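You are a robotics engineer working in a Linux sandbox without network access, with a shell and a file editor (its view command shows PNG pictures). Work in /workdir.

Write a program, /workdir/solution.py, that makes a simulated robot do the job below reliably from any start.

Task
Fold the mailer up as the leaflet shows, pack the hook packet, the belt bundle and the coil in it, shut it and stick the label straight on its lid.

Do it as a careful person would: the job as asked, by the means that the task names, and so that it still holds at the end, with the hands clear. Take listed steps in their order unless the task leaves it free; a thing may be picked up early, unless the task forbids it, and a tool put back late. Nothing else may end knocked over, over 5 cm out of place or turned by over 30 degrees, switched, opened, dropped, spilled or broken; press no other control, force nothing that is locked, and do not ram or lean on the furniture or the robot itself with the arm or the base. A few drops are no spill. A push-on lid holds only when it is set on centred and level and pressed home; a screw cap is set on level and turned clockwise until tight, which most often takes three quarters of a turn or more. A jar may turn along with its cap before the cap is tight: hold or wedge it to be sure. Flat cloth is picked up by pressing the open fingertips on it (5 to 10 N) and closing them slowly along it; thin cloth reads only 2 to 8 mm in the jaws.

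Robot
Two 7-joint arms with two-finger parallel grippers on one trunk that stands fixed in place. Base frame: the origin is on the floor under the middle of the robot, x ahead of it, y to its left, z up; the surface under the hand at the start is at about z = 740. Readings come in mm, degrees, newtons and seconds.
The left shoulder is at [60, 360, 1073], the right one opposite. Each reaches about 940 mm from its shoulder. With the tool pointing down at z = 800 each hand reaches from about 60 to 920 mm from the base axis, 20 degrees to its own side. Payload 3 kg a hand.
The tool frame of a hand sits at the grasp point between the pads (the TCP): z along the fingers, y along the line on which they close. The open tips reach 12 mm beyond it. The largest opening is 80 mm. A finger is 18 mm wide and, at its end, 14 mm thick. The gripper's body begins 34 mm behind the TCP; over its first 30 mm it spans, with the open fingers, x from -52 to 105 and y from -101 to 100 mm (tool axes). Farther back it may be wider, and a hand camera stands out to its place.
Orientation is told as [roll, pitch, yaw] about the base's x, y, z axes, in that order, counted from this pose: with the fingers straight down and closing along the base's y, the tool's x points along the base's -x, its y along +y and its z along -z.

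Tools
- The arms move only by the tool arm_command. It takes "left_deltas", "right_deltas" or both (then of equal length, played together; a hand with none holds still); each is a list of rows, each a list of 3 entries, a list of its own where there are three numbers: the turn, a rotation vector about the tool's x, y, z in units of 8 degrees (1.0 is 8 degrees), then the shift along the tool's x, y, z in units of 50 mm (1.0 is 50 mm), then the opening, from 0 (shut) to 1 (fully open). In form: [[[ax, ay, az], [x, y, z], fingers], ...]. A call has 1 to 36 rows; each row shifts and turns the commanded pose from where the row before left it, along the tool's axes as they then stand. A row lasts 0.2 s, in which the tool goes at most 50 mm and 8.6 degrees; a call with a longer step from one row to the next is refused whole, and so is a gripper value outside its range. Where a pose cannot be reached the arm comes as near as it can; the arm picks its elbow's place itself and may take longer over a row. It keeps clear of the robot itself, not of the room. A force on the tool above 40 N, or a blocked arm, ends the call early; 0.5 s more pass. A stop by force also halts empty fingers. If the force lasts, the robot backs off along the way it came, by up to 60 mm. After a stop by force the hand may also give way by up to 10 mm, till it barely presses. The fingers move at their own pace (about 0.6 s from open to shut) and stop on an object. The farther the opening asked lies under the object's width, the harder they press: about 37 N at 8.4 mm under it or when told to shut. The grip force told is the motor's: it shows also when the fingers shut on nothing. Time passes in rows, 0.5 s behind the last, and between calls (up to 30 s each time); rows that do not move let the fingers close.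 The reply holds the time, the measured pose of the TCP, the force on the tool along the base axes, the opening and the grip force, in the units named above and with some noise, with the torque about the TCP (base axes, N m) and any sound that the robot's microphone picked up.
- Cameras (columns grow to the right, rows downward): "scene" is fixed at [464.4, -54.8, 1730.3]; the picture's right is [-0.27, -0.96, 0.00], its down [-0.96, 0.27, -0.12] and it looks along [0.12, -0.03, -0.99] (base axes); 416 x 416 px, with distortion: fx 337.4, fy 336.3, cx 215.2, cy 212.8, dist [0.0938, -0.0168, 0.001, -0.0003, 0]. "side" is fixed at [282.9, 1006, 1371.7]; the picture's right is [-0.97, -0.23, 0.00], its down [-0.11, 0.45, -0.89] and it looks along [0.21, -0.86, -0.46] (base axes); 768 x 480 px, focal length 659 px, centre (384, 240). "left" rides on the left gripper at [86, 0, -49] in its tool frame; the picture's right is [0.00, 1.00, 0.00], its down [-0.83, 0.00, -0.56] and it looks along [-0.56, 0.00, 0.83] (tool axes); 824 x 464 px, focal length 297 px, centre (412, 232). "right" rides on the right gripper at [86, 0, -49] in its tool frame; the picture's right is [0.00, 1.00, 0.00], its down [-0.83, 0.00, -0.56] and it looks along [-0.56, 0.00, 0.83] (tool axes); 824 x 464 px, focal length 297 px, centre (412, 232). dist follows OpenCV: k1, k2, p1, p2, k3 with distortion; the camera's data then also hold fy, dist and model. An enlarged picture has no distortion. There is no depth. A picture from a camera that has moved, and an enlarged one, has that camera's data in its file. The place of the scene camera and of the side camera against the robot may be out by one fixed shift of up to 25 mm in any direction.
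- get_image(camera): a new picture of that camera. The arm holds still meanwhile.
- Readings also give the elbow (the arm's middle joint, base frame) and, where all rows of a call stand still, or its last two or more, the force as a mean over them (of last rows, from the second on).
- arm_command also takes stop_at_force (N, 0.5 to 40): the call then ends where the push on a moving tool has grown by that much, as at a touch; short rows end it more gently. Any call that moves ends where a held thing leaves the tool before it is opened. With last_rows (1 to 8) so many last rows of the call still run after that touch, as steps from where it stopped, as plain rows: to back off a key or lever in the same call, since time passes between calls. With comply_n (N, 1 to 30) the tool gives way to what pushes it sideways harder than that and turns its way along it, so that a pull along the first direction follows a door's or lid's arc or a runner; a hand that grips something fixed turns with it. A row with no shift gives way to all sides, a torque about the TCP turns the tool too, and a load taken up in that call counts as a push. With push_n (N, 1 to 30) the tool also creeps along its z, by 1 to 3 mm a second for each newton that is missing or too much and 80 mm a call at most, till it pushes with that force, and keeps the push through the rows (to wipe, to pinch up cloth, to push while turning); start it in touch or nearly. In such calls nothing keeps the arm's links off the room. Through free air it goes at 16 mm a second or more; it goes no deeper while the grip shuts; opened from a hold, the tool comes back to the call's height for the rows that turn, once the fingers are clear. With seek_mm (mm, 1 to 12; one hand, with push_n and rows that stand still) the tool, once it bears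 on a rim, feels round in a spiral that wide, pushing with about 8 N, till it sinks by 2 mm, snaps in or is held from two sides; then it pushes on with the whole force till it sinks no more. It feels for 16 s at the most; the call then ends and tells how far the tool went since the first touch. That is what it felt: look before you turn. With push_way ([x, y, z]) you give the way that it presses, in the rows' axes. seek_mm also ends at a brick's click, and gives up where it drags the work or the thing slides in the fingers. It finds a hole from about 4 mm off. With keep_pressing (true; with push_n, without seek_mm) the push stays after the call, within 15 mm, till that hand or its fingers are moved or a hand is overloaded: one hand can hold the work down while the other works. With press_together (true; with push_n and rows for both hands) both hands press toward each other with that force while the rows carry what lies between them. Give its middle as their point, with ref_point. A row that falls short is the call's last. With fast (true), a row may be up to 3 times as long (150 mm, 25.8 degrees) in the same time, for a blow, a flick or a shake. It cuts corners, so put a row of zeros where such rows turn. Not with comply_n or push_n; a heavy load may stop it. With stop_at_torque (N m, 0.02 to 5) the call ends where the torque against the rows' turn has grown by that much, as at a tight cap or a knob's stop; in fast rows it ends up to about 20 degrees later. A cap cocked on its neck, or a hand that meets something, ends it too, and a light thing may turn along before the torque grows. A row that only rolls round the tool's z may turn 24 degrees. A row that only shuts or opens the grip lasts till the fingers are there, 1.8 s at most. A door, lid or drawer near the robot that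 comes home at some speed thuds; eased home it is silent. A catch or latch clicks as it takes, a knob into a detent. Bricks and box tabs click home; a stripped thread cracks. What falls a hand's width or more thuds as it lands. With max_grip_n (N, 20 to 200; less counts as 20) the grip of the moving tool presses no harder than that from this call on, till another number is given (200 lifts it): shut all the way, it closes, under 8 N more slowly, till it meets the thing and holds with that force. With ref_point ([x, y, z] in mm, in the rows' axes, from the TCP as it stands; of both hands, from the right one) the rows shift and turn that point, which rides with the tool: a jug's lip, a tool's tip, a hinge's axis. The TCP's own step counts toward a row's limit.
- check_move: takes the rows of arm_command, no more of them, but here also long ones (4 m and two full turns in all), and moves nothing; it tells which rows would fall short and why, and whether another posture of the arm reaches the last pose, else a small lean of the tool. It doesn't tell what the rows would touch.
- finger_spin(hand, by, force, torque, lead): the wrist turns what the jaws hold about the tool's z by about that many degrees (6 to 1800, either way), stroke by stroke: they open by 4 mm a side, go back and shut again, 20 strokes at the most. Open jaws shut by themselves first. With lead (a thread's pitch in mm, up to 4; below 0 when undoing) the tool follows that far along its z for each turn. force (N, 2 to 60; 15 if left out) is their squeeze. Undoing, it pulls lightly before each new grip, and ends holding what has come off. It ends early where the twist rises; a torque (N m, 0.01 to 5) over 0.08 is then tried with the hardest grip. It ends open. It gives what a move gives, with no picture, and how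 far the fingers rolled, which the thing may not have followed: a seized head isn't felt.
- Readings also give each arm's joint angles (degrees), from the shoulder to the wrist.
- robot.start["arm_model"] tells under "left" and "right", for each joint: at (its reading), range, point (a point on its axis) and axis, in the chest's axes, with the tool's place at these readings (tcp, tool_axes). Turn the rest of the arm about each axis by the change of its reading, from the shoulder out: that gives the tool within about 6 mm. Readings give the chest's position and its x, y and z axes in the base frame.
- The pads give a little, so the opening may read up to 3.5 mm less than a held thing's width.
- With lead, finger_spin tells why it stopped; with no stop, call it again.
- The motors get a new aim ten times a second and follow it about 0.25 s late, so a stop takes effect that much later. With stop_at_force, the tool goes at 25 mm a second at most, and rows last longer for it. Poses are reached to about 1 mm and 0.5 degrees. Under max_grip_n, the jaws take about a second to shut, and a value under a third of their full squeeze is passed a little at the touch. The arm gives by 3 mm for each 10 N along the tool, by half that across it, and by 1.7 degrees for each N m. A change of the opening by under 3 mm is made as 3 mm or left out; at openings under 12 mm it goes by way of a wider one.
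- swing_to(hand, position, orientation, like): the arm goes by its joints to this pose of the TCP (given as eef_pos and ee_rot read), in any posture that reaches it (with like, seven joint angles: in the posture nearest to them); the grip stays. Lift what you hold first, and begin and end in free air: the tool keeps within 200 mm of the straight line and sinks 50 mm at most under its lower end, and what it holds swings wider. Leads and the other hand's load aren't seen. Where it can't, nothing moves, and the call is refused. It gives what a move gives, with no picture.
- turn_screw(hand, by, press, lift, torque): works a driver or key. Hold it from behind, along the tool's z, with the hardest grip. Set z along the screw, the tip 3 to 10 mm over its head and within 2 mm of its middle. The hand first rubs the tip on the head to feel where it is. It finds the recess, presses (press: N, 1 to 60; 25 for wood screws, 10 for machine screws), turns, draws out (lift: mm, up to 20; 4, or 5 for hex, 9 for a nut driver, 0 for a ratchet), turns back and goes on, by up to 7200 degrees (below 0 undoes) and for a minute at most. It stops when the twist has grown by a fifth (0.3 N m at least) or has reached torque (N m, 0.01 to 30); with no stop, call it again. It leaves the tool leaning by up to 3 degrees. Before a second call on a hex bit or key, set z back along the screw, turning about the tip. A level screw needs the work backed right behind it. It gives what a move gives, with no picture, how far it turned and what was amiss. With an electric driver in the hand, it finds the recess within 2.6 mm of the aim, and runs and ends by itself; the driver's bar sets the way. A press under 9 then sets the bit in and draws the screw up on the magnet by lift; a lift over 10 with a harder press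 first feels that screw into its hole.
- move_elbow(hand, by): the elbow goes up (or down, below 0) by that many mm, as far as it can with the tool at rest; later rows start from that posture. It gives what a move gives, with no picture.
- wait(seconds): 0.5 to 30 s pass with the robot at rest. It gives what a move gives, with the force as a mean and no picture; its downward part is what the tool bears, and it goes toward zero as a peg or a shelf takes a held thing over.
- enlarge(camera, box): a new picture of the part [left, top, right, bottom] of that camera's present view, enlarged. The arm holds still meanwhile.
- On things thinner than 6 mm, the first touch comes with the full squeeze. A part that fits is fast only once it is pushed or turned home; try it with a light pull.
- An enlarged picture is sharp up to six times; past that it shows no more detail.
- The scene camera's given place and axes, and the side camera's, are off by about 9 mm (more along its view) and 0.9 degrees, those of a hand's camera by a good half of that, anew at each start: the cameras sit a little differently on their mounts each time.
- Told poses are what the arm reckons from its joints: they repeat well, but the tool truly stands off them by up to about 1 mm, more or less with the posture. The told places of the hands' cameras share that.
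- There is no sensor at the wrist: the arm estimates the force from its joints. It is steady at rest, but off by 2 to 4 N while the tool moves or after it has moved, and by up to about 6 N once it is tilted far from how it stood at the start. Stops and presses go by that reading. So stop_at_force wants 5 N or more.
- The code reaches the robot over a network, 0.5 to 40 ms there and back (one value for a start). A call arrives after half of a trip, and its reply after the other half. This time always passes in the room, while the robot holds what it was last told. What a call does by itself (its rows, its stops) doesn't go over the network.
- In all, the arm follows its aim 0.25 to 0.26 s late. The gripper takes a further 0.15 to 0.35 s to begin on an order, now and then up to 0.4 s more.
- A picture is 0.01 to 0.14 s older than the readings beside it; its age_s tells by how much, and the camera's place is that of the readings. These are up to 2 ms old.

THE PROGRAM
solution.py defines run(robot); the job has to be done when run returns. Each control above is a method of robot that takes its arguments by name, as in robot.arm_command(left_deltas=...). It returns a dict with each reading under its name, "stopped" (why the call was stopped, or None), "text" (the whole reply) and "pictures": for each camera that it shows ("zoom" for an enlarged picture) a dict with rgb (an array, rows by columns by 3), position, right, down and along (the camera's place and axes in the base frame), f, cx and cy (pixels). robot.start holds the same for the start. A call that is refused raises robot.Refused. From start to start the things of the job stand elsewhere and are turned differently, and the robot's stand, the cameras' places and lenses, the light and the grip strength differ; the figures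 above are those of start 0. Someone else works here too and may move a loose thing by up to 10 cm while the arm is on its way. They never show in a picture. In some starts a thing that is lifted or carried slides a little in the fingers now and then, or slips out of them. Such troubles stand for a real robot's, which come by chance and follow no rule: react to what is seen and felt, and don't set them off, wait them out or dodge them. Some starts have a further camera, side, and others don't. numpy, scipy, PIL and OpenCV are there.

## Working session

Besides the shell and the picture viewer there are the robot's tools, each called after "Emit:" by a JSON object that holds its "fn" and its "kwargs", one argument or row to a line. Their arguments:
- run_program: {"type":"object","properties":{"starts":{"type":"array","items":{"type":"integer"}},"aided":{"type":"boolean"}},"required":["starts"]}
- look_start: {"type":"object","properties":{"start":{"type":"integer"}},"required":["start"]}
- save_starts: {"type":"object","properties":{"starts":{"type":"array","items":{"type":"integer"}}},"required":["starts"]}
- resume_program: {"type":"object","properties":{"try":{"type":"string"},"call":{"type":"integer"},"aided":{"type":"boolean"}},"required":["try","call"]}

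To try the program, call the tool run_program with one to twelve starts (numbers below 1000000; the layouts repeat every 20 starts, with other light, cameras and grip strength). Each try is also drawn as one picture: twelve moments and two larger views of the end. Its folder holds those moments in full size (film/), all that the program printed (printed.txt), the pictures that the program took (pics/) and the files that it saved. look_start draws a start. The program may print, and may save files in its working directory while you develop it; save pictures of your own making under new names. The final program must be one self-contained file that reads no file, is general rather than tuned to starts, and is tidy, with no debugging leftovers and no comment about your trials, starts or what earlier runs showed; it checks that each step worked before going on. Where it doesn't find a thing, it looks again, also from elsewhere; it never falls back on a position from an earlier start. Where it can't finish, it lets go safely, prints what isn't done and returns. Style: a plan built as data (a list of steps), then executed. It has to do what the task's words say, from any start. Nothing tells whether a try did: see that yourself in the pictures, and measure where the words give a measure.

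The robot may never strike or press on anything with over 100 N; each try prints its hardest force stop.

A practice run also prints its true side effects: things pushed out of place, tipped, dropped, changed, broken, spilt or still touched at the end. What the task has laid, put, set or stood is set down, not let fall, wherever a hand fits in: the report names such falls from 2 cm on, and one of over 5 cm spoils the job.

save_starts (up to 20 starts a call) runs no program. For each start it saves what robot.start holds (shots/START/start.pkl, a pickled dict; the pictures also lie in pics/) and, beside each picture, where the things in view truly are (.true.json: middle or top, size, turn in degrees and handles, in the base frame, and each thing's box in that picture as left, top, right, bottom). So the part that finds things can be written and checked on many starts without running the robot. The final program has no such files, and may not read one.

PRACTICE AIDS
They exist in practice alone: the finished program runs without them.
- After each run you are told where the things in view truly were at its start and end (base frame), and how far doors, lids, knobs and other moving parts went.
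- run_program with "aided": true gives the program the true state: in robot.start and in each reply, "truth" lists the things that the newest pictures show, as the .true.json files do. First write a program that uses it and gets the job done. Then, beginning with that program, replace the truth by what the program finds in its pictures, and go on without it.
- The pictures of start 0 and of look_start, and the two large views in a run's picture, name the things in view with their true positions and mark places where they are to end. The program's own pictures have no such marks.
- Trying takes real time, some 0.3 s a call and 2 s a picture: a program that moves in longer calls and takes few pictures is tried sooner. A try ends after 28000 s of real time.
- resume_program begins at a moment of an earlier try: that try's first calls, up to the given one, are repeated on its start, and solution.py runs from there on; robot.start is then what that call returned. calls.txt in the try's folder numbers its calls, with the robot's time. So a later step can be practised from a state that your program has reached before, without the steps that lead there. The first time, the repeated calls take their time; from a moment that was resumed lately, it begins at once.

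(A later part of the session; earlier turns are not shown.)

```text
GAVE UP at stick the label on : the check does not hold

start 40: the program ran to its end; ended at 942 s after 383 calls; force stops 0; side effects: none; picture: runs/084_start40/film.png
truly, at the start (base frame, mm): mailer middle [458.0, -29.0, 741.0], turned -102.0 degrees; hook packet middle [670.0, 162.0, 748.0], turned -180.0 degrees; mailer inside top [462.0, -30.0, 743.0], turned -102.0 degrees; belt bundle middle [433.0, 276.0, 748.0], turned 98.0 degrees; coil middle [629.0, 255.0, 748.0], turned -105.0 degrees; label middle [618.0, -351.0, 815.0], turned -90.0 degrees; label feeder middle [656.0, -351.0, 777.0], turned -90.0 degrees; mailer right lid wing middle [605.0, -180.0, 741.0], turned to 0.0 degrees (shut 90.0, open 0.0); mailer tuck flap middle [711.0, -82.0, 741.0], turned to -0.0 degrees (shut 90.0, open 0.0); mailer lid middle [630.0, -65.0, 741.0], turned to -0.0 degrees (shut 90.0, open 0.0); mailer right back ear middle [518.0, -168.0, 741.0], turned to 0.0 degrees (shut 90.0, open 0.0); mailer back wall middle [545.0, -47.0, 741.0], turned to -0.0 degrees (shut 90.0, open 0.0); mailer left inner wall middle [501.0, 179.0, 741.0], turned to 0.0 degrees (shut 90.0, open 0.0); mailer left wall top middle [494.0, 143.0, 741.0], turned to 0.0 degrees (shut 90.0, open 0.0); mailer right outer wall middle [430.0, -164.0, 741.0], turned to -0.0 degrees (shut 90.0, open 0.0); leaflet middle [955.0, -102.0, 873.0], turned -93.0 degrees
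truly, at the end (base frame, mm): mailer middle [448.0, -15.0, 741.0], turned -93.0 degrees; hook packet middle [450.0, -21.0, 751.0], turned 176.0 degrees; mailer inside top [452.0, -15.0, 743.0], turned -93.0 degrees; belt bundle middle [447.0, -77.0, 751.0], turned 144.0 degrees; coil middle [453.0, 37.0, 751.0], turned -61.0 degrees; label middle [447.0, -33.0, 810.0], turned -93.0 degrees; mailer lid middle [448.0, -15.0, 808.0], turned to 91.5 degrees (shut 90.0, open 0.0); mailer right wall top middle [442.0, -115.0, 811.0], turned to 84.0 degrees (shut 90.0, open 0.0); mailer left wall top middle [454.0, 85.0, 811.0], turned to 85.7 degrees (shut 90.0, open 0.0); mailer right lid wing middle [444.0, -106.0, 783.0], turned to 91.8 degrees (shut 90.0, open 0.0); mailer back wall middle [501.0, -18.0, 776.0], turned to 91.0 degrees (shut 90.0, open 0.0); mailer front wall middle [394.0, -11.0, 776.0], turned to 89.3 degrees (shut 90.0, open 0.0); mailer tuck flap middle [397.0, -12.0, 775.0], turned to 88.1 degrees (shut 90.0, open 0.0); mailer right inner wall middle [442.0, -111.0, 777.0], turned to 95.4 degrees (shut 90.0, open 0.0); mailer right outer wall middle [442.0, -118.0, 776.0], turned to 89.6 degrees (shut 90.0, open 0.0); mailer right front ear middle [412.0, -113.0, 775.0], turned to 89.5 degrees (shut 90.0, open 0.0)
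truly, parts that move: mailer right lid wing turns from 90 (shut) to 0 (open) degrees: 0 at the start, 0 to 159.2 on the way, 91.8 at the end; mailer tuck flap turns from 90 (shut) to 0 (open) degrees: -0 at the start, -0.5 to 129.2 on the way, 88.1 at the end; mailer lid turns from 90 (shut) to 0 (open) degrees: -0 at the start, -41.3 to 91.5 on the way, 91.5 at the end; mailer right back ear turns from 90 (shut) to 0 (open) degrees: 0 at the start, -65.1 to 146 on the way, 89.5 at the end; mailer back wall turns from 90 (shut) to 0 (open) degrees: -0 at the start, -0.6 to 91.1 on the way, 91 at the end; mailer left inner wall turns from 90 (shut) to 0 (open) degrees: 0 at the start, -0.1 to 109.9 on the way, 93.7 at the end; mailer left wall top turns from 90 (shut) to 0 (open) degrees: 0 at the start, -0.1 to 99.2 on the way, 85.7 at the end; mailer right outer wall turns from 90 (shut) to 0 (open) degrees: -0 at the start, -3.7 to 90.2 on the way, 89.6 at the end
Trouble at 'shut the lid': stopped in row 7 (right hand): the held thing left the tool; the commanded pose is now the measured one
ok to step 16

start 44: the program ran to its end; ended at 234 s after 94 calls; force stops 0; side effects: none; picture: runs/084_start44/film.png
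truly, at the start (base frame, mm): mailer middle [508.0, -65.0, 741.0], turned -108.0 degrees; hook packet middle [455.0, 245.0, 748.0], turned -6.0 degrees; mailer inside top [512.0, -67.0, 743.0], turned -108.0 degrees; belt bundle middle [403.0, 168.0, 748.0], turned -133.0 degrees; coil middle [605.0, 316.0, 748.0], turned 142.0 degrees; label middle [683.0, -401.0, 815.0], turned -91.0 degrees; mailer left inner wall middle [576.0, 137.0, 741.0], turned to 0.0 degrees (shut 90.0, open 0.0); mailer right lid wing middle [637.0, -232.0, 741.0], turned to 0.0 degrees (shut 90.0, open 0.0); label feeder middle [721.0, -402.0, 777.0], turned -91.0 degrees; mailer right back ear middle [551.0, -210.0, 741.0], turned to 0.0 degrees (shut 90.0, open 0.0); mailer left wall top middle [564.0, 102.0, 741.0], turned to 0.0 degrees (shut 90.0, open 0.0); mailer left outer wall middle [552.0, 66.0, 741.0], turned to -0.0 degrees (shut 90.0, open 0.0); mailer right wall top middle [452.0, -232.0, 741.0], turned to 0.0 degrees (shut 90.0, open 0.0); mailer right inner wall middle [440.0, -267.0, 741.0], turned to 0.0 degrees (shut 90.0, open 0.0); mailer right outer wall middle [464.0, -196.0, 741.0], turned to -0.0 degrees (shut 90.0, open 0.0); mailer left front ear middle [465.0, 80.0, 741.0], turned to -0.0 degrees (shut 90.0, open 0.0)
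truly, at the end (base frame, mm): mailer middle [271.0, -16.0, 741.0], turned -93.0 degrees; hook packet middle [460.0, 330.0, 748.0], turned -5.0 degrees; mailer inside top [275.0, -16.0, 743.0], turned -93.0 degrees; belt bundle middle [380.0, 401.0, 748.0], turned -133.0 degrees; coil middle [605.0, 316.0, 748.0], turned 142.0 degrees; label middle [683.0, -401.0, 815.0], turned -91.0 degrees; mailer left front ear middle [216.0, 112.0, 772.0], turned to 0.0 degrees (shut 90.0, open 0.0); mailer left inner wall middle [284.0, 197.0, 741.0], turned to -0.1 degrees (shut 90.0, open 0.0); mailer right inner wall middle [258.0, -228.0, 741.0], turned to -0.0 degrees (shut 90.0, open 0.0); mailer left wall top middle [282.0, 160.0, 741.0], turned to -0.1 degrees (shut 90.0, open 0.0); mailer right wall top middle [261.0, -191.0, 741.0], turned to 0.0 degrees (shut 90.0, open 0.0); mailer right front ear middle [201.0, -135.0, 772.0], turned to 0.0 degrees (shut 90.0, open 0.0); mailer left outer wall middle [280.0, 122.0, 741.0], turned to 0.1 degrees (shut 90.0, open 0.0); mailer right outer wall middle [263.0, -153.0, 741.0], turned to -0.2 degrees (shut 90.0, open 0.0); mailer right back ear middle [351.0, -144.0, 742.0], turned to 1.3 degrees (shut 90.0, open 0.0); mailer left back ear middle [366.0, 103.0, 742.0], turned to 0.0 degrees (shut 90.0, open 0.0)
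truly, parts that move: mailer left inner wall turns from 90 (shut) to 0 (open) degrees: 0 at the start, -0.1 to 0 on the way, -0.1 at the end; mailer right lid wing turns from 90 (shut) to 0 (open) degrees: 0 at the start, 0 to 1.4 on the way, 1.4 at the end; mailer right back ear turns from 90 (shut) to 0 (open) degrees: 0 at the start, 0 to 1.6 on the way, 1.3 at the end; mailer left wall top turns from 90 (shut) to 0 (open) degrees: 0 at the start, -0.1 to 0 on the way, -0.1 at the end; mailer left outer wall turns from 90 (shut) to 0 (open) degrees: -0 at the start, -0.5 to 0.1 on the way, 0.1 at the end; mailer right wall top turns from 90 (shut) to 0 (open) degrees: 0 at the start, 0 to 0 on the way, 0 at the end; mailer right inner wall turns from 90 (shut) to 0 (open) degrees: 0 at the start, 0 to 0 on the way, -0 at the end; mailer right outer wall turns from 90 (shut) to 0 (open) degrees: -0 at the start, -1.5 to -0 on the way, -0.2 at the end
Trouble at 'fold the back wall up': a hand did not get where it was sent
Trouble at 'fold the back wall up': a hand did not get where it was sent
Trouble at 'fold the back wall up': a hand did not get where it was sent
GAVE UP at fold the back wall up : the check does not hold

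start 47: the program ran to its end; ended at 1040 s after 411 calls; force stops 0; side effects: none; picture: runs/084_start47/film.png
truly, at the start (base frame, mm): mailer middle [653.0, -46.0, 741.0], turned 113.0 degrees; hook packet middle [442.0, 184.0, 748.0], turned -47.0 degrees; mailer inside top [650.0, -47.0, 743.0], turned 113.0 degrees; belt bundle middle [582.0, 383.0, 748.0], turned 8.0 degrees; coil middle [428.0, 304.0, 748.0], turned -32.0 degrees; label middle [710.0, -361.0, 815.0], turned -85.0 degrees; mailer left lid wing middle [537.0, -222.0, 741.0], turned to 0.0 degrees (shut 90.0, open 0.0); mailer lid middle [491.0, -113.0, 741.0], turned to -0.0 degrees (shut 90.0, open 0.0); mailer tuck flap middle [415.0, -146.0, 741.0], turned to -0.0 degrees (shut 90.0, open 0.0); mailer back wall middle [572.0, -80.0, 741.0], turned to -0.0 degrees (shut 90.0, open 0.0); mailer left back ear middle [621.0, -194.0, 741.0], turned to 0.0 degrees (shut 90.0, open 0.0); mailer right inner wall middle [571.0, 151.0, 741.0], turned to 0.0 degrees (shut 90.0, open 0.0); mailer right lid wing middle [446.0, -5.0, 741.0], turned to 0.0 degrees (shut 90.0, open 0.0); mailer right wall top middle [586.0, 116.0, 741.0], turned to 0.0 degrees (shut 90.0, open 0.0); mailer left outer wall middle [707.0, -173.0, 741.0], turned to -0.0 degrees (shut 90.0, open 0.0); mailer right back ear middle [525.0, 35.0, 741.0], turned to 0.0 degrees (shut 90.0, open 0.0)
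truly, at the end (base frame, mm): mailer middle [456.0, -13.0, 741.0], turned -93.0 degrees; hook packet middle [458.0, -14.0, 751.0], turned -3.0 degrees; mailer inside top [460.0, -13.0, 743.0], turned -93.0 degrees; belt bundle middle [454.0, -70.0, 751.0], turned 52.0 degrees; coil middle [460.0, 43.0, 751.0], turned 9.0 degrees; label middle [458.0, -33.0, 810.0], turned -93.0 degrees; mailer lid middle [457.0, -13.0, 808.0], turned to 91.5 degrees (shut 90.0, open 0.0); mailer right wall top middle [451.0, -113.0, 811.0], turned to 82.6 degrees (shut 90.0, open 0.0); mailer left wall top middle [462.0, 87.0, 811.0], turned to 88.0 degrees (shut 90.0, open 0.0); mailer back wall middle [510.0, -16.0, 776.0], turned to 91.0 degrees (shut 90.0, open 0.0); mailer right lid wing middle [453.0, -103.0, 783.0], turned to 94.1 degrees (shut 90.0, open 0.0); mailer front wall middle [402.0, -10.0, 776.0], turned to 89.3 degrees (shut 90.0, open 0.0); mailer tuck flap middle [405.0, -10.0, 775.0], turned to 88.1 degrees (shut 90.0, open 0.0); mailer right inner wall middle [451.0, -109.0, 777.0], turned to 96.7 degrees (shut 90.0, open 0.0); mailer right outer wall middle [451.0, -116.0, 776.0], turned to 89.6 degrees (shut 90.0, open 0.0); mailer right front ear middle [420.0, -111.0, 775.0], turned to 89.5 degrees (shut 90.0, open 0.0)
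truly, parts that move: mailer left lid wing turns from 90 (shut) to 0 (open) degrees: 0 at the start, -1.7 to 162.4 on the way, 94.7 at the end; mailer lid turns from 90 (shut) to 0 (open) degrees: -0 at the start, -41 to 91.5 on the way, 91.5 at the end; mailer tuck flap turns from 90 (shut) to 0 (open) degrees: -0 at the start, -0.3 to 130.5 on the way, 88.1 at the end; mailer back wall turns from 90 (shut) to 0 (open) degrees: -0 at the start, -0.7 to 91.3 on the way, 91 at the end; mailer left back ear turns from 90 (shut) to 0 (open) degrees: 0 at the start, -64.8 to 150.3 on the way, 89.5 at the end; mailer right inner wall turns from 90 (shut) to 0 (open) degrees: 0 at the start, 0 to 99.9 on the way, 96.7 at the end; mailer right lid wing turns from 90 (shut) to 0 (open) degrees: 0 at the start, 0 to 159.9 on the way, 94.1 at the end; mailer right wall top turns from 90 (shut) to 0 (open) degrees: 0 at the start, -0.6 to 99.1 on the way, 82.6 at the end
Trouble at 'shut the lid': stopped in row 1 (right hand): the held thing left the tool; the commanded pose is now the measured one
Trouble at 'shut the lid': stopped in row 1 (right hand): the held thing left the tool; the commanded pose is now the measured one
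ok to step 16

start 48: the program ran to its end; ended at 1005 s after 402 calls; force stops 0; side effects: none; picture: runs/084_start48/film.png
truly, at the start (base frame, mm): mailer middle [526.0, -182.0, 741.0], turned 89.0 degrees; hook packet middle [310.0, 327.0, 748.0], turned -56.0 degrees; mailer inside top [522.0, -182.0, 743.0], turned 89.0 degrees; belt bundle middle [483.0, 300.0, 748.0], turned 152.0 degrees; coil middle [404.0, 148.0, 748.0], turned 119.0 degrees; label middle [393.0, -500.0, 815.0], turned -114.0 degrees; mailer right inner wall middle [531.0, 31.0, 741.0], turned to 0.0 degrees (shut 90.0, open 0.0); mailer left outer wall middle [523.0, -320.0, 741.0], turned to -0.0 degrees (shut 90.0, open 0.0); mailer left back ear middle [436.0, -304.0, 741.0], turned to 0.0 degrees (shut 90.0, open 0.0); mailer left wall top middle [522.0, -358.0, 741.0], turned to 0.0 degrees (shut 90.0, open 0.0); mailer right wall top middle [530.0, -7.0, 741.0], turned to 0.0 degrees (shut 90.0, open 0.0); mailer left inner wall middle [521.0, -395.0, 741.0], turned to 0.0 degrees (shut 90.0, open 0.0); mailer left front ear middle [610.0, -308.0, 741.0], turned to -0.0 degrees (shut 90.0, open 0.0); mailer back wall middle [437.0, -180.0, 741.0], turned to -0.0 degrees (shut 90.0, open 0.0); mailer right outer wall middle [529.0, -44.0, 741.0], turned to -0.0 degrees (shut 90.0, open 0.0); mailer left lid wing middle [348.0, -296.0, 741.0], turned to 0.0 degrees (shut 90.0, open 0.0)
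truly, at the end (base frame, mm): mailer middle [456.0, -13.0, 741.0], turned -93.0 degrees; hook packet middle [459.0, -17.0, 751.0], turned -2.0 degrees; mailer inside top [460.0, -13.0, 743.0], turned -93.0 degrees; belt bundle middle [455.0, -74.0, 751.0], turned -165.0 degrees; coil middle [459.0, 42.0, 751.0], turned 163.0 degrees; label middle [456.0, -34.0, 810.0], turned -93.0 degrees; mailer lid middle [457.0, -13.0, 808.0], turned to 91.5 degrees (shut 90.0, open 0.0); mailer right wall top middle [451.0, -113.0, 811.0], turned to 86.4 degrees (shut 90.0, open 0.0); mailer left wall top middle [462.0, 87.0, 811.0], turned to 85.9 degrees (shut 90.0, open 0.0); mailer back wall middle [510.0, -16.0, 776.0], turned to 91.0 degrees (shut 90.0, open 0.0); mailer right lid wing middle [453.0, -104.0, 783.0], turned to 92.4 degrees (shut 90.0, open 0.0); mailer front wall middle [402.0, -10.0, 776.0], turned to 89.3 degrees (shut 90.0, open 0.0); mailer tuck flap middle [405.0, -10.0, 775.0], turned to 88.1 degrees (shut 90.0, open 0.0); mailer right inner wall middle [451.0, -109.0, 777.0], turned to 93.0 degrees (shut 90.0, open 0.0); mailer right outer wall middle [451.0, -116.0, 776.0], turned to 89.6 degrees (shut 90.0, open 0.0); mailer right front ear middle [421.0, -111.0, 775.0], turned to 89.5 degrees (shut 90.0, open 0.0)
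truly, parts that move: mailer right inner wall turns from 90 (shut) to 0 (open) degrees: 0 at the start, 0 to 109.2 on the way, 93 at the end; mailer left outer wall turns from 90 (shut) to 0 (open) degrees: -0 at the start, -0.9 to 90.4 on the way, 89.6 at the end; mailer left back ear turns from 90 (shut) to 0 (open) degrees: 0 at the start, -64.9 to 149.3 on the way, 89.5 at the end; mailer left wall top turns from 90 (shut) to 0 (open) degrees: 0 at the start, 0 to 99.3 on the way, 85.9 at the end; mailer right wall top turns from 90 (shut) to 0 (open) degrees: 0 at the start, -0.7 to 99.2 on the way, 86.4 at the end; mailer left inner wall turns from 90 (shut) to 0 (open) degrees: 0 at the start, 0 to 109.7 on the way, 93.5 at the end; mailer left front ear turns from 90 (shut) to 0 (open) degrees: -0 at the start, -0 to 159.6 on the way, 89.5 at the end; mailer back wall turns from 90 (shut) to 0 (open) degrees: -0 at the start, -0.4 to 91.3 on the way, 91 at the end
ok to step 16

start 53: the program ran to its end; ended at 947 s after 382 calls; force stops 0; side effects: none; picture: runs/084_start53/film.png
truly, at the start (base frame, mm): mailer middle [554.0, 146.0, 741.0], turned -156.0 degrees; hook packet middle [369.0, 350.0, 748.0], turned -36.0 degrees; mailer inside top [556.0, 143.0, 743.0], turned -156.0 degrees; belt bundle middle [297.0, 188.0, 748.0], turned 166.0 degrees; coil middle [526.0, 366.0, 748.0], turned -145.0 degrees; label middle [576.0, -378.0, 815.0], turned -102.0 degrees; mailer tuck flap middle [658.0, -91.0, 741.0], turned to -0.0 degrees (shut 90.0, open 0.0); mailer lid middle [625.0, -14.0, 741.0], turned to -0.0 degrees (shut 90.0, open 0.0); leaflet middle [887.0, -31.0, 873.0], turned -94.0 degrees; mailer front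 wall middle [519.0, 227.0, 741.0], turned to 0.0 degrees (shut 90.0, open 0.0); mailer left front ear middle [633.0, 276.0, 741.0], turned to -0.0 degrees (shut 90.0, open 0.0); mailer left lid wing middle [732.0, 33.0, 741.0], turned to 0.0 degrees (shut 90.0, open 0.0); mailer back wall middle [590.0, 65.0, 741.0], turned to -0.0 degrees (shut 90.0, open 0.0); mailer right lid wing middle [517.0, -61.0, 741.0], turned to 0.0 degrees (shut 90.0, open 0.0); mailer left back ear middle [703.0, 116.0, 741.0], turned to 0.0 degrees (shut 90.0, open 0.0); mailer right front ear middle [406.0, 176.0, 741.0], turned to -0.0 degrees (shut 90.0, open 0.0)
truly, at the end (base frame, mm): mailer middle [454.0, -12.0, 741.0], turned -93.0 degrees; hook packet middle [455.0, -15.0, 751.0], turned -2.0 degrees; mailer inside top [458.0, -12.0, 743.0], turned -93.0 degrees; belt bundle middle [453.0, -69.0, 751.0], turned -149.0 degrees; coil middle [456.0, 44.0, 751.0], turned -104.0 degrees; label middle [452.0, -33.0, 810.0], turned -93.0 degrees; mailer lid middle [454.0, -12.0, 808.0], turned to 91.5 degrees (shut 90.0, open 0.0); mailer right wall top middle [449.0, -112.0, 811.0], turned to 83.2 degrees (shut 90.0, open 0.0); mailer left wall top middle [459.0, 88.0, 811.0], turned to 87.1 degrees (shut 90.0, open 0.0); mailer right lid wing middle [451.0, -103.0, 783.0], turned to 92.2 degrees (shut 90.0, open 0.0); mailer back wall middle [507.0, -15.0, 776.0], turned to 91.0 degrees (shut 90.0, open 0.0); mailer front wall middle [399.0, -9.0, 776.0], turned to 89.3 degrees (shut 90.0, open 0.0); mailer tuck flap middle [402.0, -9.0, 775.0], turned to 88.2 degrees (shut 90.0, open 0.0); mailer right inner wall middle [449.0, -108.0, 777.0], turned to 96.2 degrees (shut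 90.0, open 0.0); mailer right outer wall middle [448.0, -115.0, 776.0], turned to 89.6 degrees (shut 90.0, open 0.0); mailer right front ear middle [418.0, -110.0, 775.0], turned to 89.5 degrees (shut 90.0, open 0.0)
truly, parts that move: mailer tuck flap turns from 90 (shut) to 0 (open) degrees: -0 at the start, -1 to 130.2 on the way, 88.2 at the end; mailer lid turns from 90 (shut) to 0 (open) degrees: -0 at the start, -41.6 to 91.5 on the way, 91.5 at the end; mailer front wall turns from 90 (shut) to 0 (open) degrees: 0 at the start, 0 to 127.7 on the way, 89.3 at the end; mailer left front ear turns from 90 (shut) to 0 (open) degrees: -0 at the start, -0.5 to 163.4 on the way, 89.5 at the end; mailer left lid wing turns from 90 (shut) to 0 (open) degrees: 0 at the start, -1.8 to 160.9 on the way, 91.4 at the end; mailer back wall turns from 90 (shut) to 0 (open) degrees: -0 at the start, -0.8 to 91.5 on the way, 91 at the end; mailer right lid wing turns from 90 (shut) to 0 (open) degrees: 0 at the start, 0 to 159.6 on the way, 92.2 at the end; mailer left back ear turns from 90 (shut) to 0 (open) degrees: 0 at the start, -65.9 to 149 on the way, 89.5 at the end
ok to step 16

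start 29: the program ran to its end; ended at 902 s after 366 calls; force stops 2, the hardest at 40 N; side effects: none; picture: runs/084_start29/film.png
truly, at the start (base frame, mm): mailer middle [485.0, 62.0, 741.0], turned -72.0 degrees; hook packet middle [373.0, 372.0, 748.0], turned -75.0 degrees; mailer inside top [489.0, 63.0, 743.0], turned -72.0 degrees; belt bundle middle [370.0, 476.0, 748.0], turned 135.0 degrees; coil middle [577.0, 380.0, 748.0], turned -95.0 degrees; label middle [460.0, -316.0, 815.0], turned -93.0 degrees; mailer right wall top middle [540.0, -105.0, 741.0], turned to 0.0 degrees (shut 90.0, open 0.0); mailer right inner wall middle [552.0, -140.0, 741.0], turned to 0.0 degrees (shut 90.0, open 0.0); mailer right outer wall middle [528.0, -69.0, 741.0], turned to -0.0 degrees (shut 90.0, open 0.0); mailer right back ear middle [607.0, -28.0, 741.0], turned to 0.0 degrees (shut 90.0, open 0.0); mailer right front ear middle [441.0, -83.0, 741.0], turned to -0.0 degrees (shut 90.0, open 0.0); mailer left inner wall middle [417.0, 264.0, 741.0], turned to 0.0 degrees (shut 90.0, open 0.0); mailer right lid wing middle [688.0, 6.0, 741.0], turned to 0.0 degrees (shut 90.0, open 0.0); mailer left wall top middle [429.0, 229.0, 741.0], turned to 0.0 degrees (shut 90.0, open 0.0); mailer back wall middle [569.0, 90.0, 741.0], turned to -0.0 degrees (shut 90.0, open 0.0); label feeder middle [498.0, -318.0, 777.0], turned -93.0 degrees
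truly, at the end (base frame, mm): mailer middle [450.0, -14.0, 741.0], turned -93.0 degrees; hook packet middle [450.0, -18.0, 751.0], turned -2.0 degrees; mailer inside top [454.0, -14.0, 743.0], turned -93.0 degrees; belt bundle middle [449.0, -73.0, 751.0], turned 179.0 degrees; coil middle [452.0, 41.0, 751.0], turned -55.0 degrees; label middle [450.0, -33.0, 810.0], turned -93.0 degrees; mailer lid middle [450.0, -14.0, 808.0], turned to 91.5 degrees (shut 90.0, open 0.0); mailer right wall top middle [445.0, -114.0, 811.0], turned to 83.4 degrees (shut 90.0, open 0.0); mailer left wall top middle [454.0, 86.0, 811.0], turned to 85.4 degrees (shut 90.0, open 0.0); mailer right lid wing middle [447.0, -104.0, 783.0], turned to 93.8 degrees (shut 90.0, open 0.0); mailer back wall middle [503.0, -16.0, 776.0], turned to 91.0 degrees (shut 90.0, open 0.0); mailer front wall middle [395.0, -11.0, 776.0], turned to 89.3 degrees (shut 90.0, open 0.0); mailer tuck flap middle [398.0, -11.0, 775.0], turned to 88.2 degrees (shut 90.0, open 0.0); mailer right inner wall middle [445.0, -110.0, 777.0], turned to 95.9 degrees (shut 90.0, open 0.0); mailer right outer wall middle [445.0, -117.0, 776.0], turned to 89.6 degrees (shut 90.0, open 0.0); mailer right front ear middle [415.0, -112.0, 775.0], turned to 89.5 degrees (shut 90.0, open 0.0)
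truly, parts that move: mailer right wall top turns from 90 (shut) to 0 (open) degrees: 0 at the start, -0.6 to 99.3 on the way, 83.4 at the end; mailer right inner wall turns from 90 (shut) to 0 (open) degrees: 0 at the start, 0 to 108 on the way, 95.9 at the end; mailer right outer wall turns from 90 (shut) to 0 (open) degrees: -0 at the start, -4.6 to 90.4 on the way, 89.6 at the end; mailer right back ear turns from 90 (shut) to 0 (open) degrees: 0 at the start, -64.3 to 147.2 on the way, 89.5 at the end; mailer right front ear turns from 90 (shut) to 0 (open) degrees: -0 at the start, -0 to 159.4 on the way, 89.5 at the end; mailer left inner wall turns from 90 (shut) to 0 (open) degrees: 0 at the start, 0 to 110.4 on the way, 93.9 at the end; mailer right lid wing turns from 90 (shut) to 0 (open) degrees: 0 at the start, -1.1 to 162.8 on the way, 93.8 at the end; mailer left wall top turns from 90 (shut) to 0 (open) degrees: 0 at the start, 0 to 99 on the way, 85.4 at the end
ok to step 16

start 35: the program ran to its end; ended at 1034 s after 436 calls; force stops 1, the hardest at 40 N; side effects: none; picture: runs/084_start35/film.png
truly, at the start (base frame, mm): mailer middle [463.0, 67.0, 741.0], turned -157.0 degrees; hook packet middle [408.0, 275.0, 748.0], turned 156.0 degrees; mailer inside top [465.0, 64.0, 743.0], turned -157.0 degrees; belt bundle middle [312.0, 233.0, 748.0], turned -6.0 degrees; coil middle [306.0, 413.0, 748.0], turned 140.0 degrees; label middle [587.0, -323.0, 815.0], turned -126.0 degrees; mailer lid middle [531.0, -94.0, 741.0], turned to -0.0 degrees (shut 90.0, open 0.0); mailer left front ear middle [544.0, 196.0, 741.0], turned to -0.0 degrees (shut 90.0, open 0.0); mailer tuck flap middle [563.0, -171.0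, 741.0], turned to -0.0 degrees (shut 90.0, open 0.0); mailer left lid wing middle [639.0, -49.0, 741.0], turned to 0.0 degrees (shut 90.0, open 0.0); mailer back wall middle [497.0, -14.0, 741.0], turned to -0.0 degrees (shut 90.0, open 0.0); mailer left back ear middle [611.0, 35.0, 741.0], turned to 0.0 degrees (shut 90.0, open 0.0); mailer right lid wing middle [422.0, -139.0, 741.0], turned to 0.0 degrees (shut 90.0, open 0.0); mailer front wall middle [429.0, 149.0, 741.0], turned to 0.0 degrees (shut 90.0, open 0.0); mailer right back ear middle [382.0, -61.0, 741.0], turned to 0.0 degrees (shut 90.0, open 0.0); mailer left wall top middle [625.0, 135.0, 741.0], turned to 0.0 degrees (shut 90.0, open 0.0)
truly, at the end (base frame, mm): mailer middle [462.0, -13.0, 741.0], turned -91.0 degrees; hook packet middle [461.0, -16.0, 751.0], turned 179.0 degrees; mailer inside top [466.0, -13.0, 743.0], turned -91.0 degrees; belt bundle middle [461.0, -71.0, 751.0], turned 37.0 degrees; coil middle [462.0, 41.0, 751.0], turned -176.0 degrees; label middle [463.0, -37.0, 810.0], turned -92.0 degrees; mailer lid middle [462.0, -13.0, 808.0], turned to 91.5 degrees (shut 90.0, open 0.0); mailer right wall top middle [459.0, -113.0, 811.0], turned to 83.3 degrees (shut 90.0, open 0.0); mailer left wall top middle [464.0, 87.0, 811.0], turned to 85.2 degrees (shut 90.0, open 0.0); mailer right lid wing middle [462.0, -103.0, 783.0], turned to 94.6 degrees (shut 90.0, open 0.0); mailer back wall middle [515.0, -14.0, 776.0], turned to 91.0 degrees (shut 90.0, open 0.0); mailer front wall middle [407.0, -12.0, 776.0], turned to 89.4 degrees (shut 90.0, open 0.0); mailer tuck flap middle [410.0, -12.0, 775.0], turned to 88.1 degrees (shut 90.0, open 0.0); mailer right inner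 wall middle [460.0, -110.0, 777.0], turned to 96.1 degrees (shut 90.0, open 0.0); mailer right outer wall middle [459.0, -117.0, 776.0], turned to 89.6 degrees (shut 90.0, open 0.0); mailer right front ear middle [429.0, -113.0, 775.0], turned to 89.5 degrees (shut 90.0, open 0.0)
truly, parts that move: mailer lid turns from 90 (shut) to 0 (open) degrees: -0 at the start, -41.5 to 91.5 on the way, 91.5 at the end; mailer left front ear turns from 90 (shut) to 0 (open) degrees: -0 at the start, -0.5 to 163.7 on the way, 89.5 at the end; mailer tuck flap turns from 90 (shut) to 0 (open) degrees: -0 at the start, -0 to 138.7 on the way, 88.1 at the end; mailer left lid wing turns from 90 (shut) to 0 (open) degrees: 0 at the start, -2 to 164.7 on the way, 93.6 at the end; mailer back wall turns from 90 (shut) to 0 (open) degrees: -0 at the start, -0.3 to 91.5 on the way, 91 at the end; mailer left back ear turns from 90 (shut) to 0 (open) degrees: 0 at the start, -65.6 to 146 on the way, 89.5 at the end; mailer right lid wing turns from 90 (shut) to 0 (open) degrees: 0 at the start, 0 to 161.2 on the way, 94.6 at the end; mailer front wall turns from 90 (shut) to 0 (open) degrees: 0 at the start, 0 to 125.6 on the way, 89.4 at the end
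Trouble at 'shut the lid': stopped in row 1 (right hand): the held thing left the tool; the commanded pose is now the measured one
Trouble at 'shut the lid': stopped in row 1 (right hand): the held thing left the tool; the commanded pose is now the measured one
ok to step 16

start 50: the program ran to its end; ended at 984 s after 398 calls; force stops 0; side effects: none; picture: runs/084_start50/film.png
truly, at the start (base frame, mm): mailer middle [541.0, -161.0, 741.0], turned 5.0 degrees; hook packet middle [505.0, 267.0, 748.0], turned -61.0 degrees; mailer inside top [541.0, -157.0, 743.0], turned 5.0 degrees; belt bundle middle [293.0, 121.0, 748.0], turned 52.0 degrees; coil middle [406.0, 184.0, 748.0], turned 161.0 degrees; label middle [561.0, -390.0, 815.0], turned -116.0 degrees; label feeder middle [595.0, -407.0, 777.0], turned -116.0 degrees; mailer front wall middle [549.0, -249.0, 741.0], turned to 0.0 degrees (shut 90.0, open 0.0); mailer left front ear middle [426.0, -259.0, 741.0], turned to -0.0 degrees (shut 90.0, open 0.0); mailer tuck flap middle [517.0, 97.0, 741.0], turned to -0.0 degrees (shut 90.0, open 0.0); mailer right lid wing middle [642.0, 24.0, 741.0], turned to 0.0 degrees (shut 90.0, open 0.0); mailer right front ear middle [673.0, -236.0, 741.0], turned to -0.0 degrees (shut 90.0, open 0.0); mailer left outer wall middle [404.0, -174.0, 741.0], turned to -0.0 degrees (shut 90.0, open 0.0); mailer lid middle [525.0, 14.0, 741.0], turned to -0.0 degrees (shut 90.0, open 0.0); mailer left wall top middle [366.0, -177.0, 741.0], turned to 0.0 degrees (shut 90.0, open 0.0); mailer right outer wall middle [679.0, -148.0, 741.0], turned to -0.0 degrees (shut 90.0, open 0.0)
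truly, at the end (base frame, mm): mailer middle [461.0, -14.0, 741.0], turned -91.0 degrees; hook packet middle [462.0, -17.0, 751.0], turned 0.0 degrees; mailer inside top [465.0, -14.0, 743.0], turned -91.0 degrees; belt bundle middle [463.0, -74.0, 751.0], turned 100.0 degrees; coil middle [462.0, 41.0, 751.0], turned -155.0 degrees; label middle [462.0, -35.0, 810.0], turned -91.0 degrees; mailer lid middle [461.0, -14.0, 808.0], turned to 91.5 degrees (shut 90.0, open 0.0); mailer right wall top middle [458.0, -114.0, 811.0], turned to 83.6 degrees (shut 90.0, open 0.0); mailer left wall top middle [463.0, 86.0, 811.0], turned to 85.9 degrees (shut 90.0, open 0.0); mailer right lid wing middle [460.0, -104.0, 783.0], turned to 94.0 degrees (shut 90.0, open 0.0); mailer back wall middle [514.0, -15.0, 776.0], turned to 91.0 degrees (shut 90.0, open 0.0); mailer front wall middle [406.0, -13.0, 776.0], turned to 89.3 degrees (shut 90.0, open 0.0); mailer tuck flap middle [409.0, -13.0, 775.0], turned to 88.1 degrees (shut 90.0, open 0.0); mailer right inner wall middle [458.0, -111.0, 777.0], turned to 95.8 degrees (shut 90.0, open 0.0); mailer right outer wall middle [458.0, -118.0, 776.0], turned to 89.6 degrees (shut 90.0, open 0.0); mailer right front ear middle [428.0, -114.0, 775.0], turned to 89.5 degrees (shut 90.0, open 0.0)
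truly, parts that move: mailer front wall turns from 90 (shut) to 0 (open) degrees: 0 at the start, 0 to 126.2 on the way, 89.3 at the end; mailer left front ear turns from 90 (shut) to 0 (open) degrees: -0 at the start, -0.7 to 159.9 on the way, 89.5 at the end; mailer tuck flap turns from 90 (shut) to 0 (open) degrees: -0 at the start, -0.4 to 127.6 on the way, 88.1 at the end; mailer right lid wing turns from 90 (shut) to 0 (open) degrees: 0 at the start, 0 to 160 on the way, 94 at the end; mailer right front ear turns from 90 (shut) to 0 (open) degrees: -0 at the start, -0 to 161.8 on the way, 89.5 at the end; mailer left outer wall turns from 90 (shut) to 0 (open) degrees: -0 at the start, -0.4 to 90.3 on the way, 89.6 at the end; mailer lid turns from 90 (shut) to 0 (open) degrees: -0 at the start, -40.4 to 91.5 on the way, 91.5 at the end; mailer left wall top turns from 90 (shut) to 0 (open) degrees: 0 at the start, 0 to 99.1 on the way, 85.9 at the end
ok to step 16

start 57: the program ran to its end; ended at 921 s after 367 calls; force stops 0; side effects: none; picture: runs/084_start57/film.png
truly, at the start (base frame, mm): mailer middle [413.0, 147.0, 741.0], turned -130.0 degrees; hook packet middle [489.0, 439.0, 748.0], turned 76.0 degrees; mailer inside top [416.0, 144.0, 743.0], turned -130.0 degrees; belt bundle middle [378.0, 376.0, 748.0], turned -79.0 degrees; coil middle [666.0, 202.0, 748.0], turned -170.0 degrees; label middle [619.0, -325.0, 815.0], turned -67.0 degrees; mailer left front ear middle [427.0, 298.0, 741.0], turned to -0.0 degrees (shut 90.0, open 0.0); mailer left inner wall middle [551.0, 310.0, 741.0], turned to 0.0 degrees (shut 90.0, open 0.0); mailer left wall top middle [527.0, 281.0, 741.0], turned to 0.0 degrees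 (shut 90.0, open 0.0); mailer left outer wall middle [502.0, 252.0, 741.0], turned to -0.0 degrees (shut 90.0, open 0.0); mailer front wall middle [346.0, 204.0, 741.0], turned to 0.0 degrees (shut 90.0, open 0.0); mailer lid middle [547.0, 34.0, 741.0], turned to -0.0 degrees (shut 90.0, open 0.0); mailer right lid wing middle [471.0, -56.0, 741.0], turned to 0.0 degrees (shut 90.0, open 0.0); mailer tuck flap middle [611.0, -20.0, 741.0], turned to -0.0 degrees (shut 90.0, open 0.0); mailer back wall middle [481.0, 90.0, 741.0], turned to -0.0 degrees (shut 90.0, open 0.0); mailer left back ear middle [560.0, 186.0, 741.0], turned to 0.0 degrees (shut 90.0, open 0.0)
truly, at the end (base frame, mm): mailer middle [453.0, -13.0, 741.0], turned -93.0 degrees; hook packet middle [453.0, -15.0, 751.0], turned 178.0 degrees; mailer inside top [457.0, -13.0, 743.0], turned -93.0 degrees; belt bundle middle [451.0, -70.0, 751.0], turned -36.0 degrees; coil middle [455.0, 42.0, 751.0], turned -126.0 degrees; label middle [452.0, -33.0, 810.0], turned -93.0 degrees; mailer lid middle [453.0, -13.0, 808.0], turned to 91.5 degrees (shut 90.0, open 0.0); mailer right wall top middle [448.0, -113.0, 811.0], turned to 84.0 degrees (shut 90.0, open 0.0); mailer left wall top middle [457.0, 87.0, 811.0], turned to 86.4 degrees (shut 90.0, open 0.0); mailer right lid wing middle [450.0, -104.0, 783.0], turned to 93.4 degrees (shut 90.0, open 0.0); mailer back wall middle [506.0, -16.0, 776.0], turned to 91.0 degrees (shut 90.0, open 0.0); mailer front wall middle [398.0, -11.0, 776.0], turned to 89.3 degrees (shut 90.0, open 0.0); mailer tuck flap middle [401.0, -11.0, 775.0], turned to 88.1 degrees (shut 90.0, open 0.0); mailer right inner wall middle [448.0, -110.0, 777.0], turned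 to 95.4 degrees (shut 90.0, open 0.0); mailer right outer wall middle [448.0, -117.0, 776.0], turned to 89.6 degrees (shut 90.0, open 0.0); mailer right front ear middle [417.0, -112.0, 775.0], turned to 89.5 degrees (shut 90.0, open 0.0)
truly, parts that move: mailer left front ear turns from 90 (shut) to 0 (open) degrees: -0 at the start, -0 to 162.1 on the way, 89.5 at the end; mailer left inner wall turns from 90 (shut) to 0 (open) degrees: 0 at the start, 0 to 105.7 on the way, 93 at the end; mailer left wall top turns from 90 (shut) to 0 (open) degrees: 0 at the start, 0 to 99 on the way, 86.4 at the end; mailer left outer wall turns from 90 (shut) to 0 (open) degrees: -0 at the start, -0.6 to 90.3 on the way, 89.6 at the end; mailer front wall turns from 90 (shut) to 0 (open) degrees: 0 at the start, 0 to 125.1 on the way, 89.3 at the end; mailer lid turns from 90 (shut) to 0 (open) degrees: -0 at the start, -40.9 to 91.5 on the way, 91.5 at the end; mailer right lid wing turns from 90 (shut) to 0 (open) degrees: 0 at the start, 0 to 159.3 on the way, 93.4 at the end; mailer tuck flap turns from 90 (shut) to 0 (open) degrees: -0 at the start, -1.2 to 127.7 on the way, 88.1 at the end
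ok to step 16
```

```bash
cd /workdir; grep -h '^edge' runs/084_start44/log.txt runs/084_start47/log.txt; grep -n "def back_limit" -A48 src/c_vision.py; grep -n "def flat_place" -B2 -A14 src/*.py
```

```text
edge 321.25 back 572.5 spot (np.int64(460), 0) mount {-1: [2.6, -1.0, -9.2, 0.2, 0.3, -0.1], 1: [0.6, -4.4, -5.3, 0.0, 0.2, 0.3]}
edge 371.25 back 842.5 spot (np.float64(486.25), 0) mount {-1: [4.2, -4.4, 11.4, -0.2, -0.2, -0.3], 1: [-1.5, 5.2, -4.4, -0.3, -0.0, 0.2]}
313:    def back_limit(self, views, blank):
314-        """The x at which the leaflet's foot begins, told by the brown of its drawings."""
315-        brown = np.uint8(np.any([view.from_above(view.shows(CARD_COLOUR), BENCH) > 0.5 for view in views], axis=0))
316-        for corners, slab in zip(BLANK.corners, blank.slabs()):
317-            cells = (slab.point(corners)[:, :2] - GRID[0, 0]) / CELL
318-            hull = cv2.convexHull(np.round(cells[:, ::-1]).astype(np.int32))
319-            cv2.polylines(cv2.fillConvexPoly(brown, hull, 0), [hull], True, 0, 7)
320-        drawn = cv2.morphologyEx(brown, cv2.MORPH_OPEN, np.ones((5, 5), np.uint8)) > 0
321-        return np.min(GRID[drawn & (GRID[..., 0] > 600) & (abs(GRID[..., 1]) < 400), 0], initial=GRID[-1, 0, 0]) - 30
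src/d_job.py-40-
src/d_job.py-41-    @property
src/d_job.py:42:    def flat_place(self):
src/d_job.py-43-        """The same as long as the lid lies flat and needs room."""
src/d_job.py-44-        return level(min(self.spot[0], self.back - 300), self.spot[1], -90)
src/d_job.py-45-
src/d_job.py-46-    @property
src/d_job.py-47-    def edge_place(self):
src/d_job.py-48-        return level(self.edge - OVERHANG + 122, self.spot[1], -90)
src/d_job.py-49-
src/d_job.py-50-    def expect(self, folds, doubt=12.0):
src/d_job.py-51-        """Notes what creases should now be like; the next look measures them."""
src/d_job.py-52-        self.mailer.folds.update(folds)
src/d_job.py-53-        self.doubts.update(dict.fromkeys(folds, doubt))
src/d_job.py-54-
src/d_job.py-55-    def settle(self, creases):
src/d_job.py-56-        """Notes that these creases are held square by the box itself."""
```

```bash
cd /workdir; dev/L 084_start39 16 70 220 | sed -E 's/J\[[^]]*\] ?//g'
```

```text
== 16 stick the label on
344 846.4  R[-1,-3,-1] w78.4 >448,-13,741 y-92 t0 
345 848.3 stick_label:1658 L[-1,0,0] w80.1 >448,-13,741 y-92 t0 
346 851.0 views:890/seen_from R[-1,0,2] w78.4 >448,-13,741 y-92 t0 
348 857.4 peel_label:1614/stick_label R[0,-2,1] w64.4 >448,-13,741 y-92 t0 
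349 861.3 peel_label:1615/stick_label R[2,-1,-1] w64.4 >448,-13,741 y-92 t0 
350 865.1 peel_label:1616/stick_label R[2,-1,-1] w32.5 >448,-13,741 y-92 t0 
351 868.2 peel_label:1617/stick_label R[2,-1,-1] w0.0 >448,-13,741 y-92 t0 
352 871.5 peel_label:1618/stick_label R[1,-1,0] w0.0 >448,-13,741 y-92 t0 
!! Trouble at 'stick the label on': the label is still on the feeder
354 877.1 let_go:941 R[1,-1,0] w30.0 >448,-13,741 y-92 t0 
355 878.7 let_go:943 R[0,-2,-2] w30.0 >448,-13,741 y-92 t0 
356 881.2 views:890/look L[-1,-1,0] w80.1 R[0,-3,0] w80.1 >448,-13,741 y-92 t0 
LOOK True [0.89] 0.9s at [447.7, -12.9, -91.7] off [-0.3, 0.1, 0.3] tilt 0 |  | true fr=89 ba=91 li=91 fl=88 Lw=94 Lfe=90 Lbe=90 Lo=90 Lt=86 Li=93 Rw=93 Rfe=90 Rbe=90 Ro=90 Rt=84 Ri=95
   J [[128, 34, -120, 138, 48, 68, -108], [-88, 62, 110, 139, -48, 70, -39]]
359 884.7 views:890/look_at_label R[-2,-1,1] w80.1 >448,-13,741 y-92 t0 
LABEL_ON None
361 885.8  R[-1,-1,1] w80.1 >448,-13,741 y-92 t0 
362 887.7 stick_label:1658 L[-1,-1,0] w80.1 >448,-13,741 y-92 t0 
363 891.5 views:890/seen_from R[-1,0,-1] w80.1 >448,-13,741 y-92 t0 
365 897.9 peel_label:1614/stick_label R[2,-2,1] w64.1 >448,-13,741 y-92 t0 
366 901.9 peel_label:1615/stick_label R[1,-2,-1] w64.1 >448,-13,741 y-92 t0 
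367 905.6 peel_label:1616/stick_label R[3,0,1] w31.9 >448,-13,741 y-92 t0 
368 909.0 peel_label:1617/stick_label R[3,0,1] w0.0 >448,-13,741 y-92 t0 
369 912.3 peel_label:1618/stick_label R[0,-1,-1] w0.0 >448,-13,741 y-92 t0 
!! Trouble at 'stick the label on': the label is still on the feeder
371 917.8 let_go:941 R[0,-1,0] w30.0 >448,-13,741 y-92 t0 
372 919.4 let_go:943 R[1,-2,0] w30.0 >448,-13,741 y-92 t0 
373 921.9 views:890/look L[0,-1,-1] w80.1 R[-2,-3,1] w80.1 >448,-13,741 y-92 t0 
LOOK True [0.89] 0.8s at [447.7, -12.7, -91.6] off [-0.3, 0.3, 0.4] tilt 0 |  | true fr=89 ba=91 li=91 fl=88 Lw=94 Lfe=90 Lbe=90 Lo=90 Lt=86 Li=93 Rw=93 Rfe=90 Rbe=90 Ro=90 Rt=84 Ri=95
   J [[128, 35, -120, 138, 48, 68, -108], [-88, 62, 110, 139, -48, 70, -39]]
376 925.3 views:890/look_at_label R[1,-2,1] w80.1 >448,-13,741 y-92 t0 
LABEL_ON None
378 926.4  R[0,-2,-1] w80.1 >448,-13,741 y-92 t0 
379 928.4 stick_label:1658 L[-1,-1,-1] w80.1 >448,-13,741 y-92 t0 
380 932.1 views:890/seen_from R[-2,1,1] w80.1 >448,-13,741 y-92 t0 
382 938.9 peel_label:1614/stick_label R[2,-1,2] w64.1 >448,-13,741 y-92 t0 
383 942.8 peel_label:1615/stick_label R[1,-2,-2] w64.1 >448,-13,741 y-92 t0 
384 946.5 peel_label:1616/stick_label R[3,-1,1] w31.9 >448,-13,741 y-92 t0 
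385 950.2 peel_label:1617/stick_label R[3,-1,1] w0.0 >448,-13,741 y-92 t0 
386 953.6 peel_label:1618/stick_label R[1,-2,-1] w0.0 >448,-13,741 y-92 t0 
!! Trouble at 'stick the label on': the label is still on the feeder
388 959.2 let_go:941 R[1,-2,-1] w30.0 >448,-13,741 y-92 t0 
389 960.8 let_go:943 R[2,-3,-3] w30.0 >448,-13,741 y-92 t0 
390 963.3 views:890/look L[0,-1,-1] w80.1 R[-1,-2,0] w79.5 >448,-13,741 y-92 t0 
LOOK True [0.86] 0.7s at [447.5, -12.8, -91.7] off [-0.5, 0.2, 0.3] tilt 0 |  | true fr=89 ba=91 li=91 fl=88 Lw=94 Lfe=90 Lbe=90 Lo=90 Lt=86 Li=93 Rw=93 Rfe=90 Rbe=90 Ro=90 Rt=84 Ri=95
   J [[128, 34, -120, 138, 48, 68, -108], [-88, 62, 110, 139, -48, 70, -39]]
393 966.6 views:890/look_at_label R[-1,-2,1] w79.5 m3 >448,-13,741 y-92 t0 
LABEL_ON None
!! GAVE UP at stick the label on : the check does not hold
```

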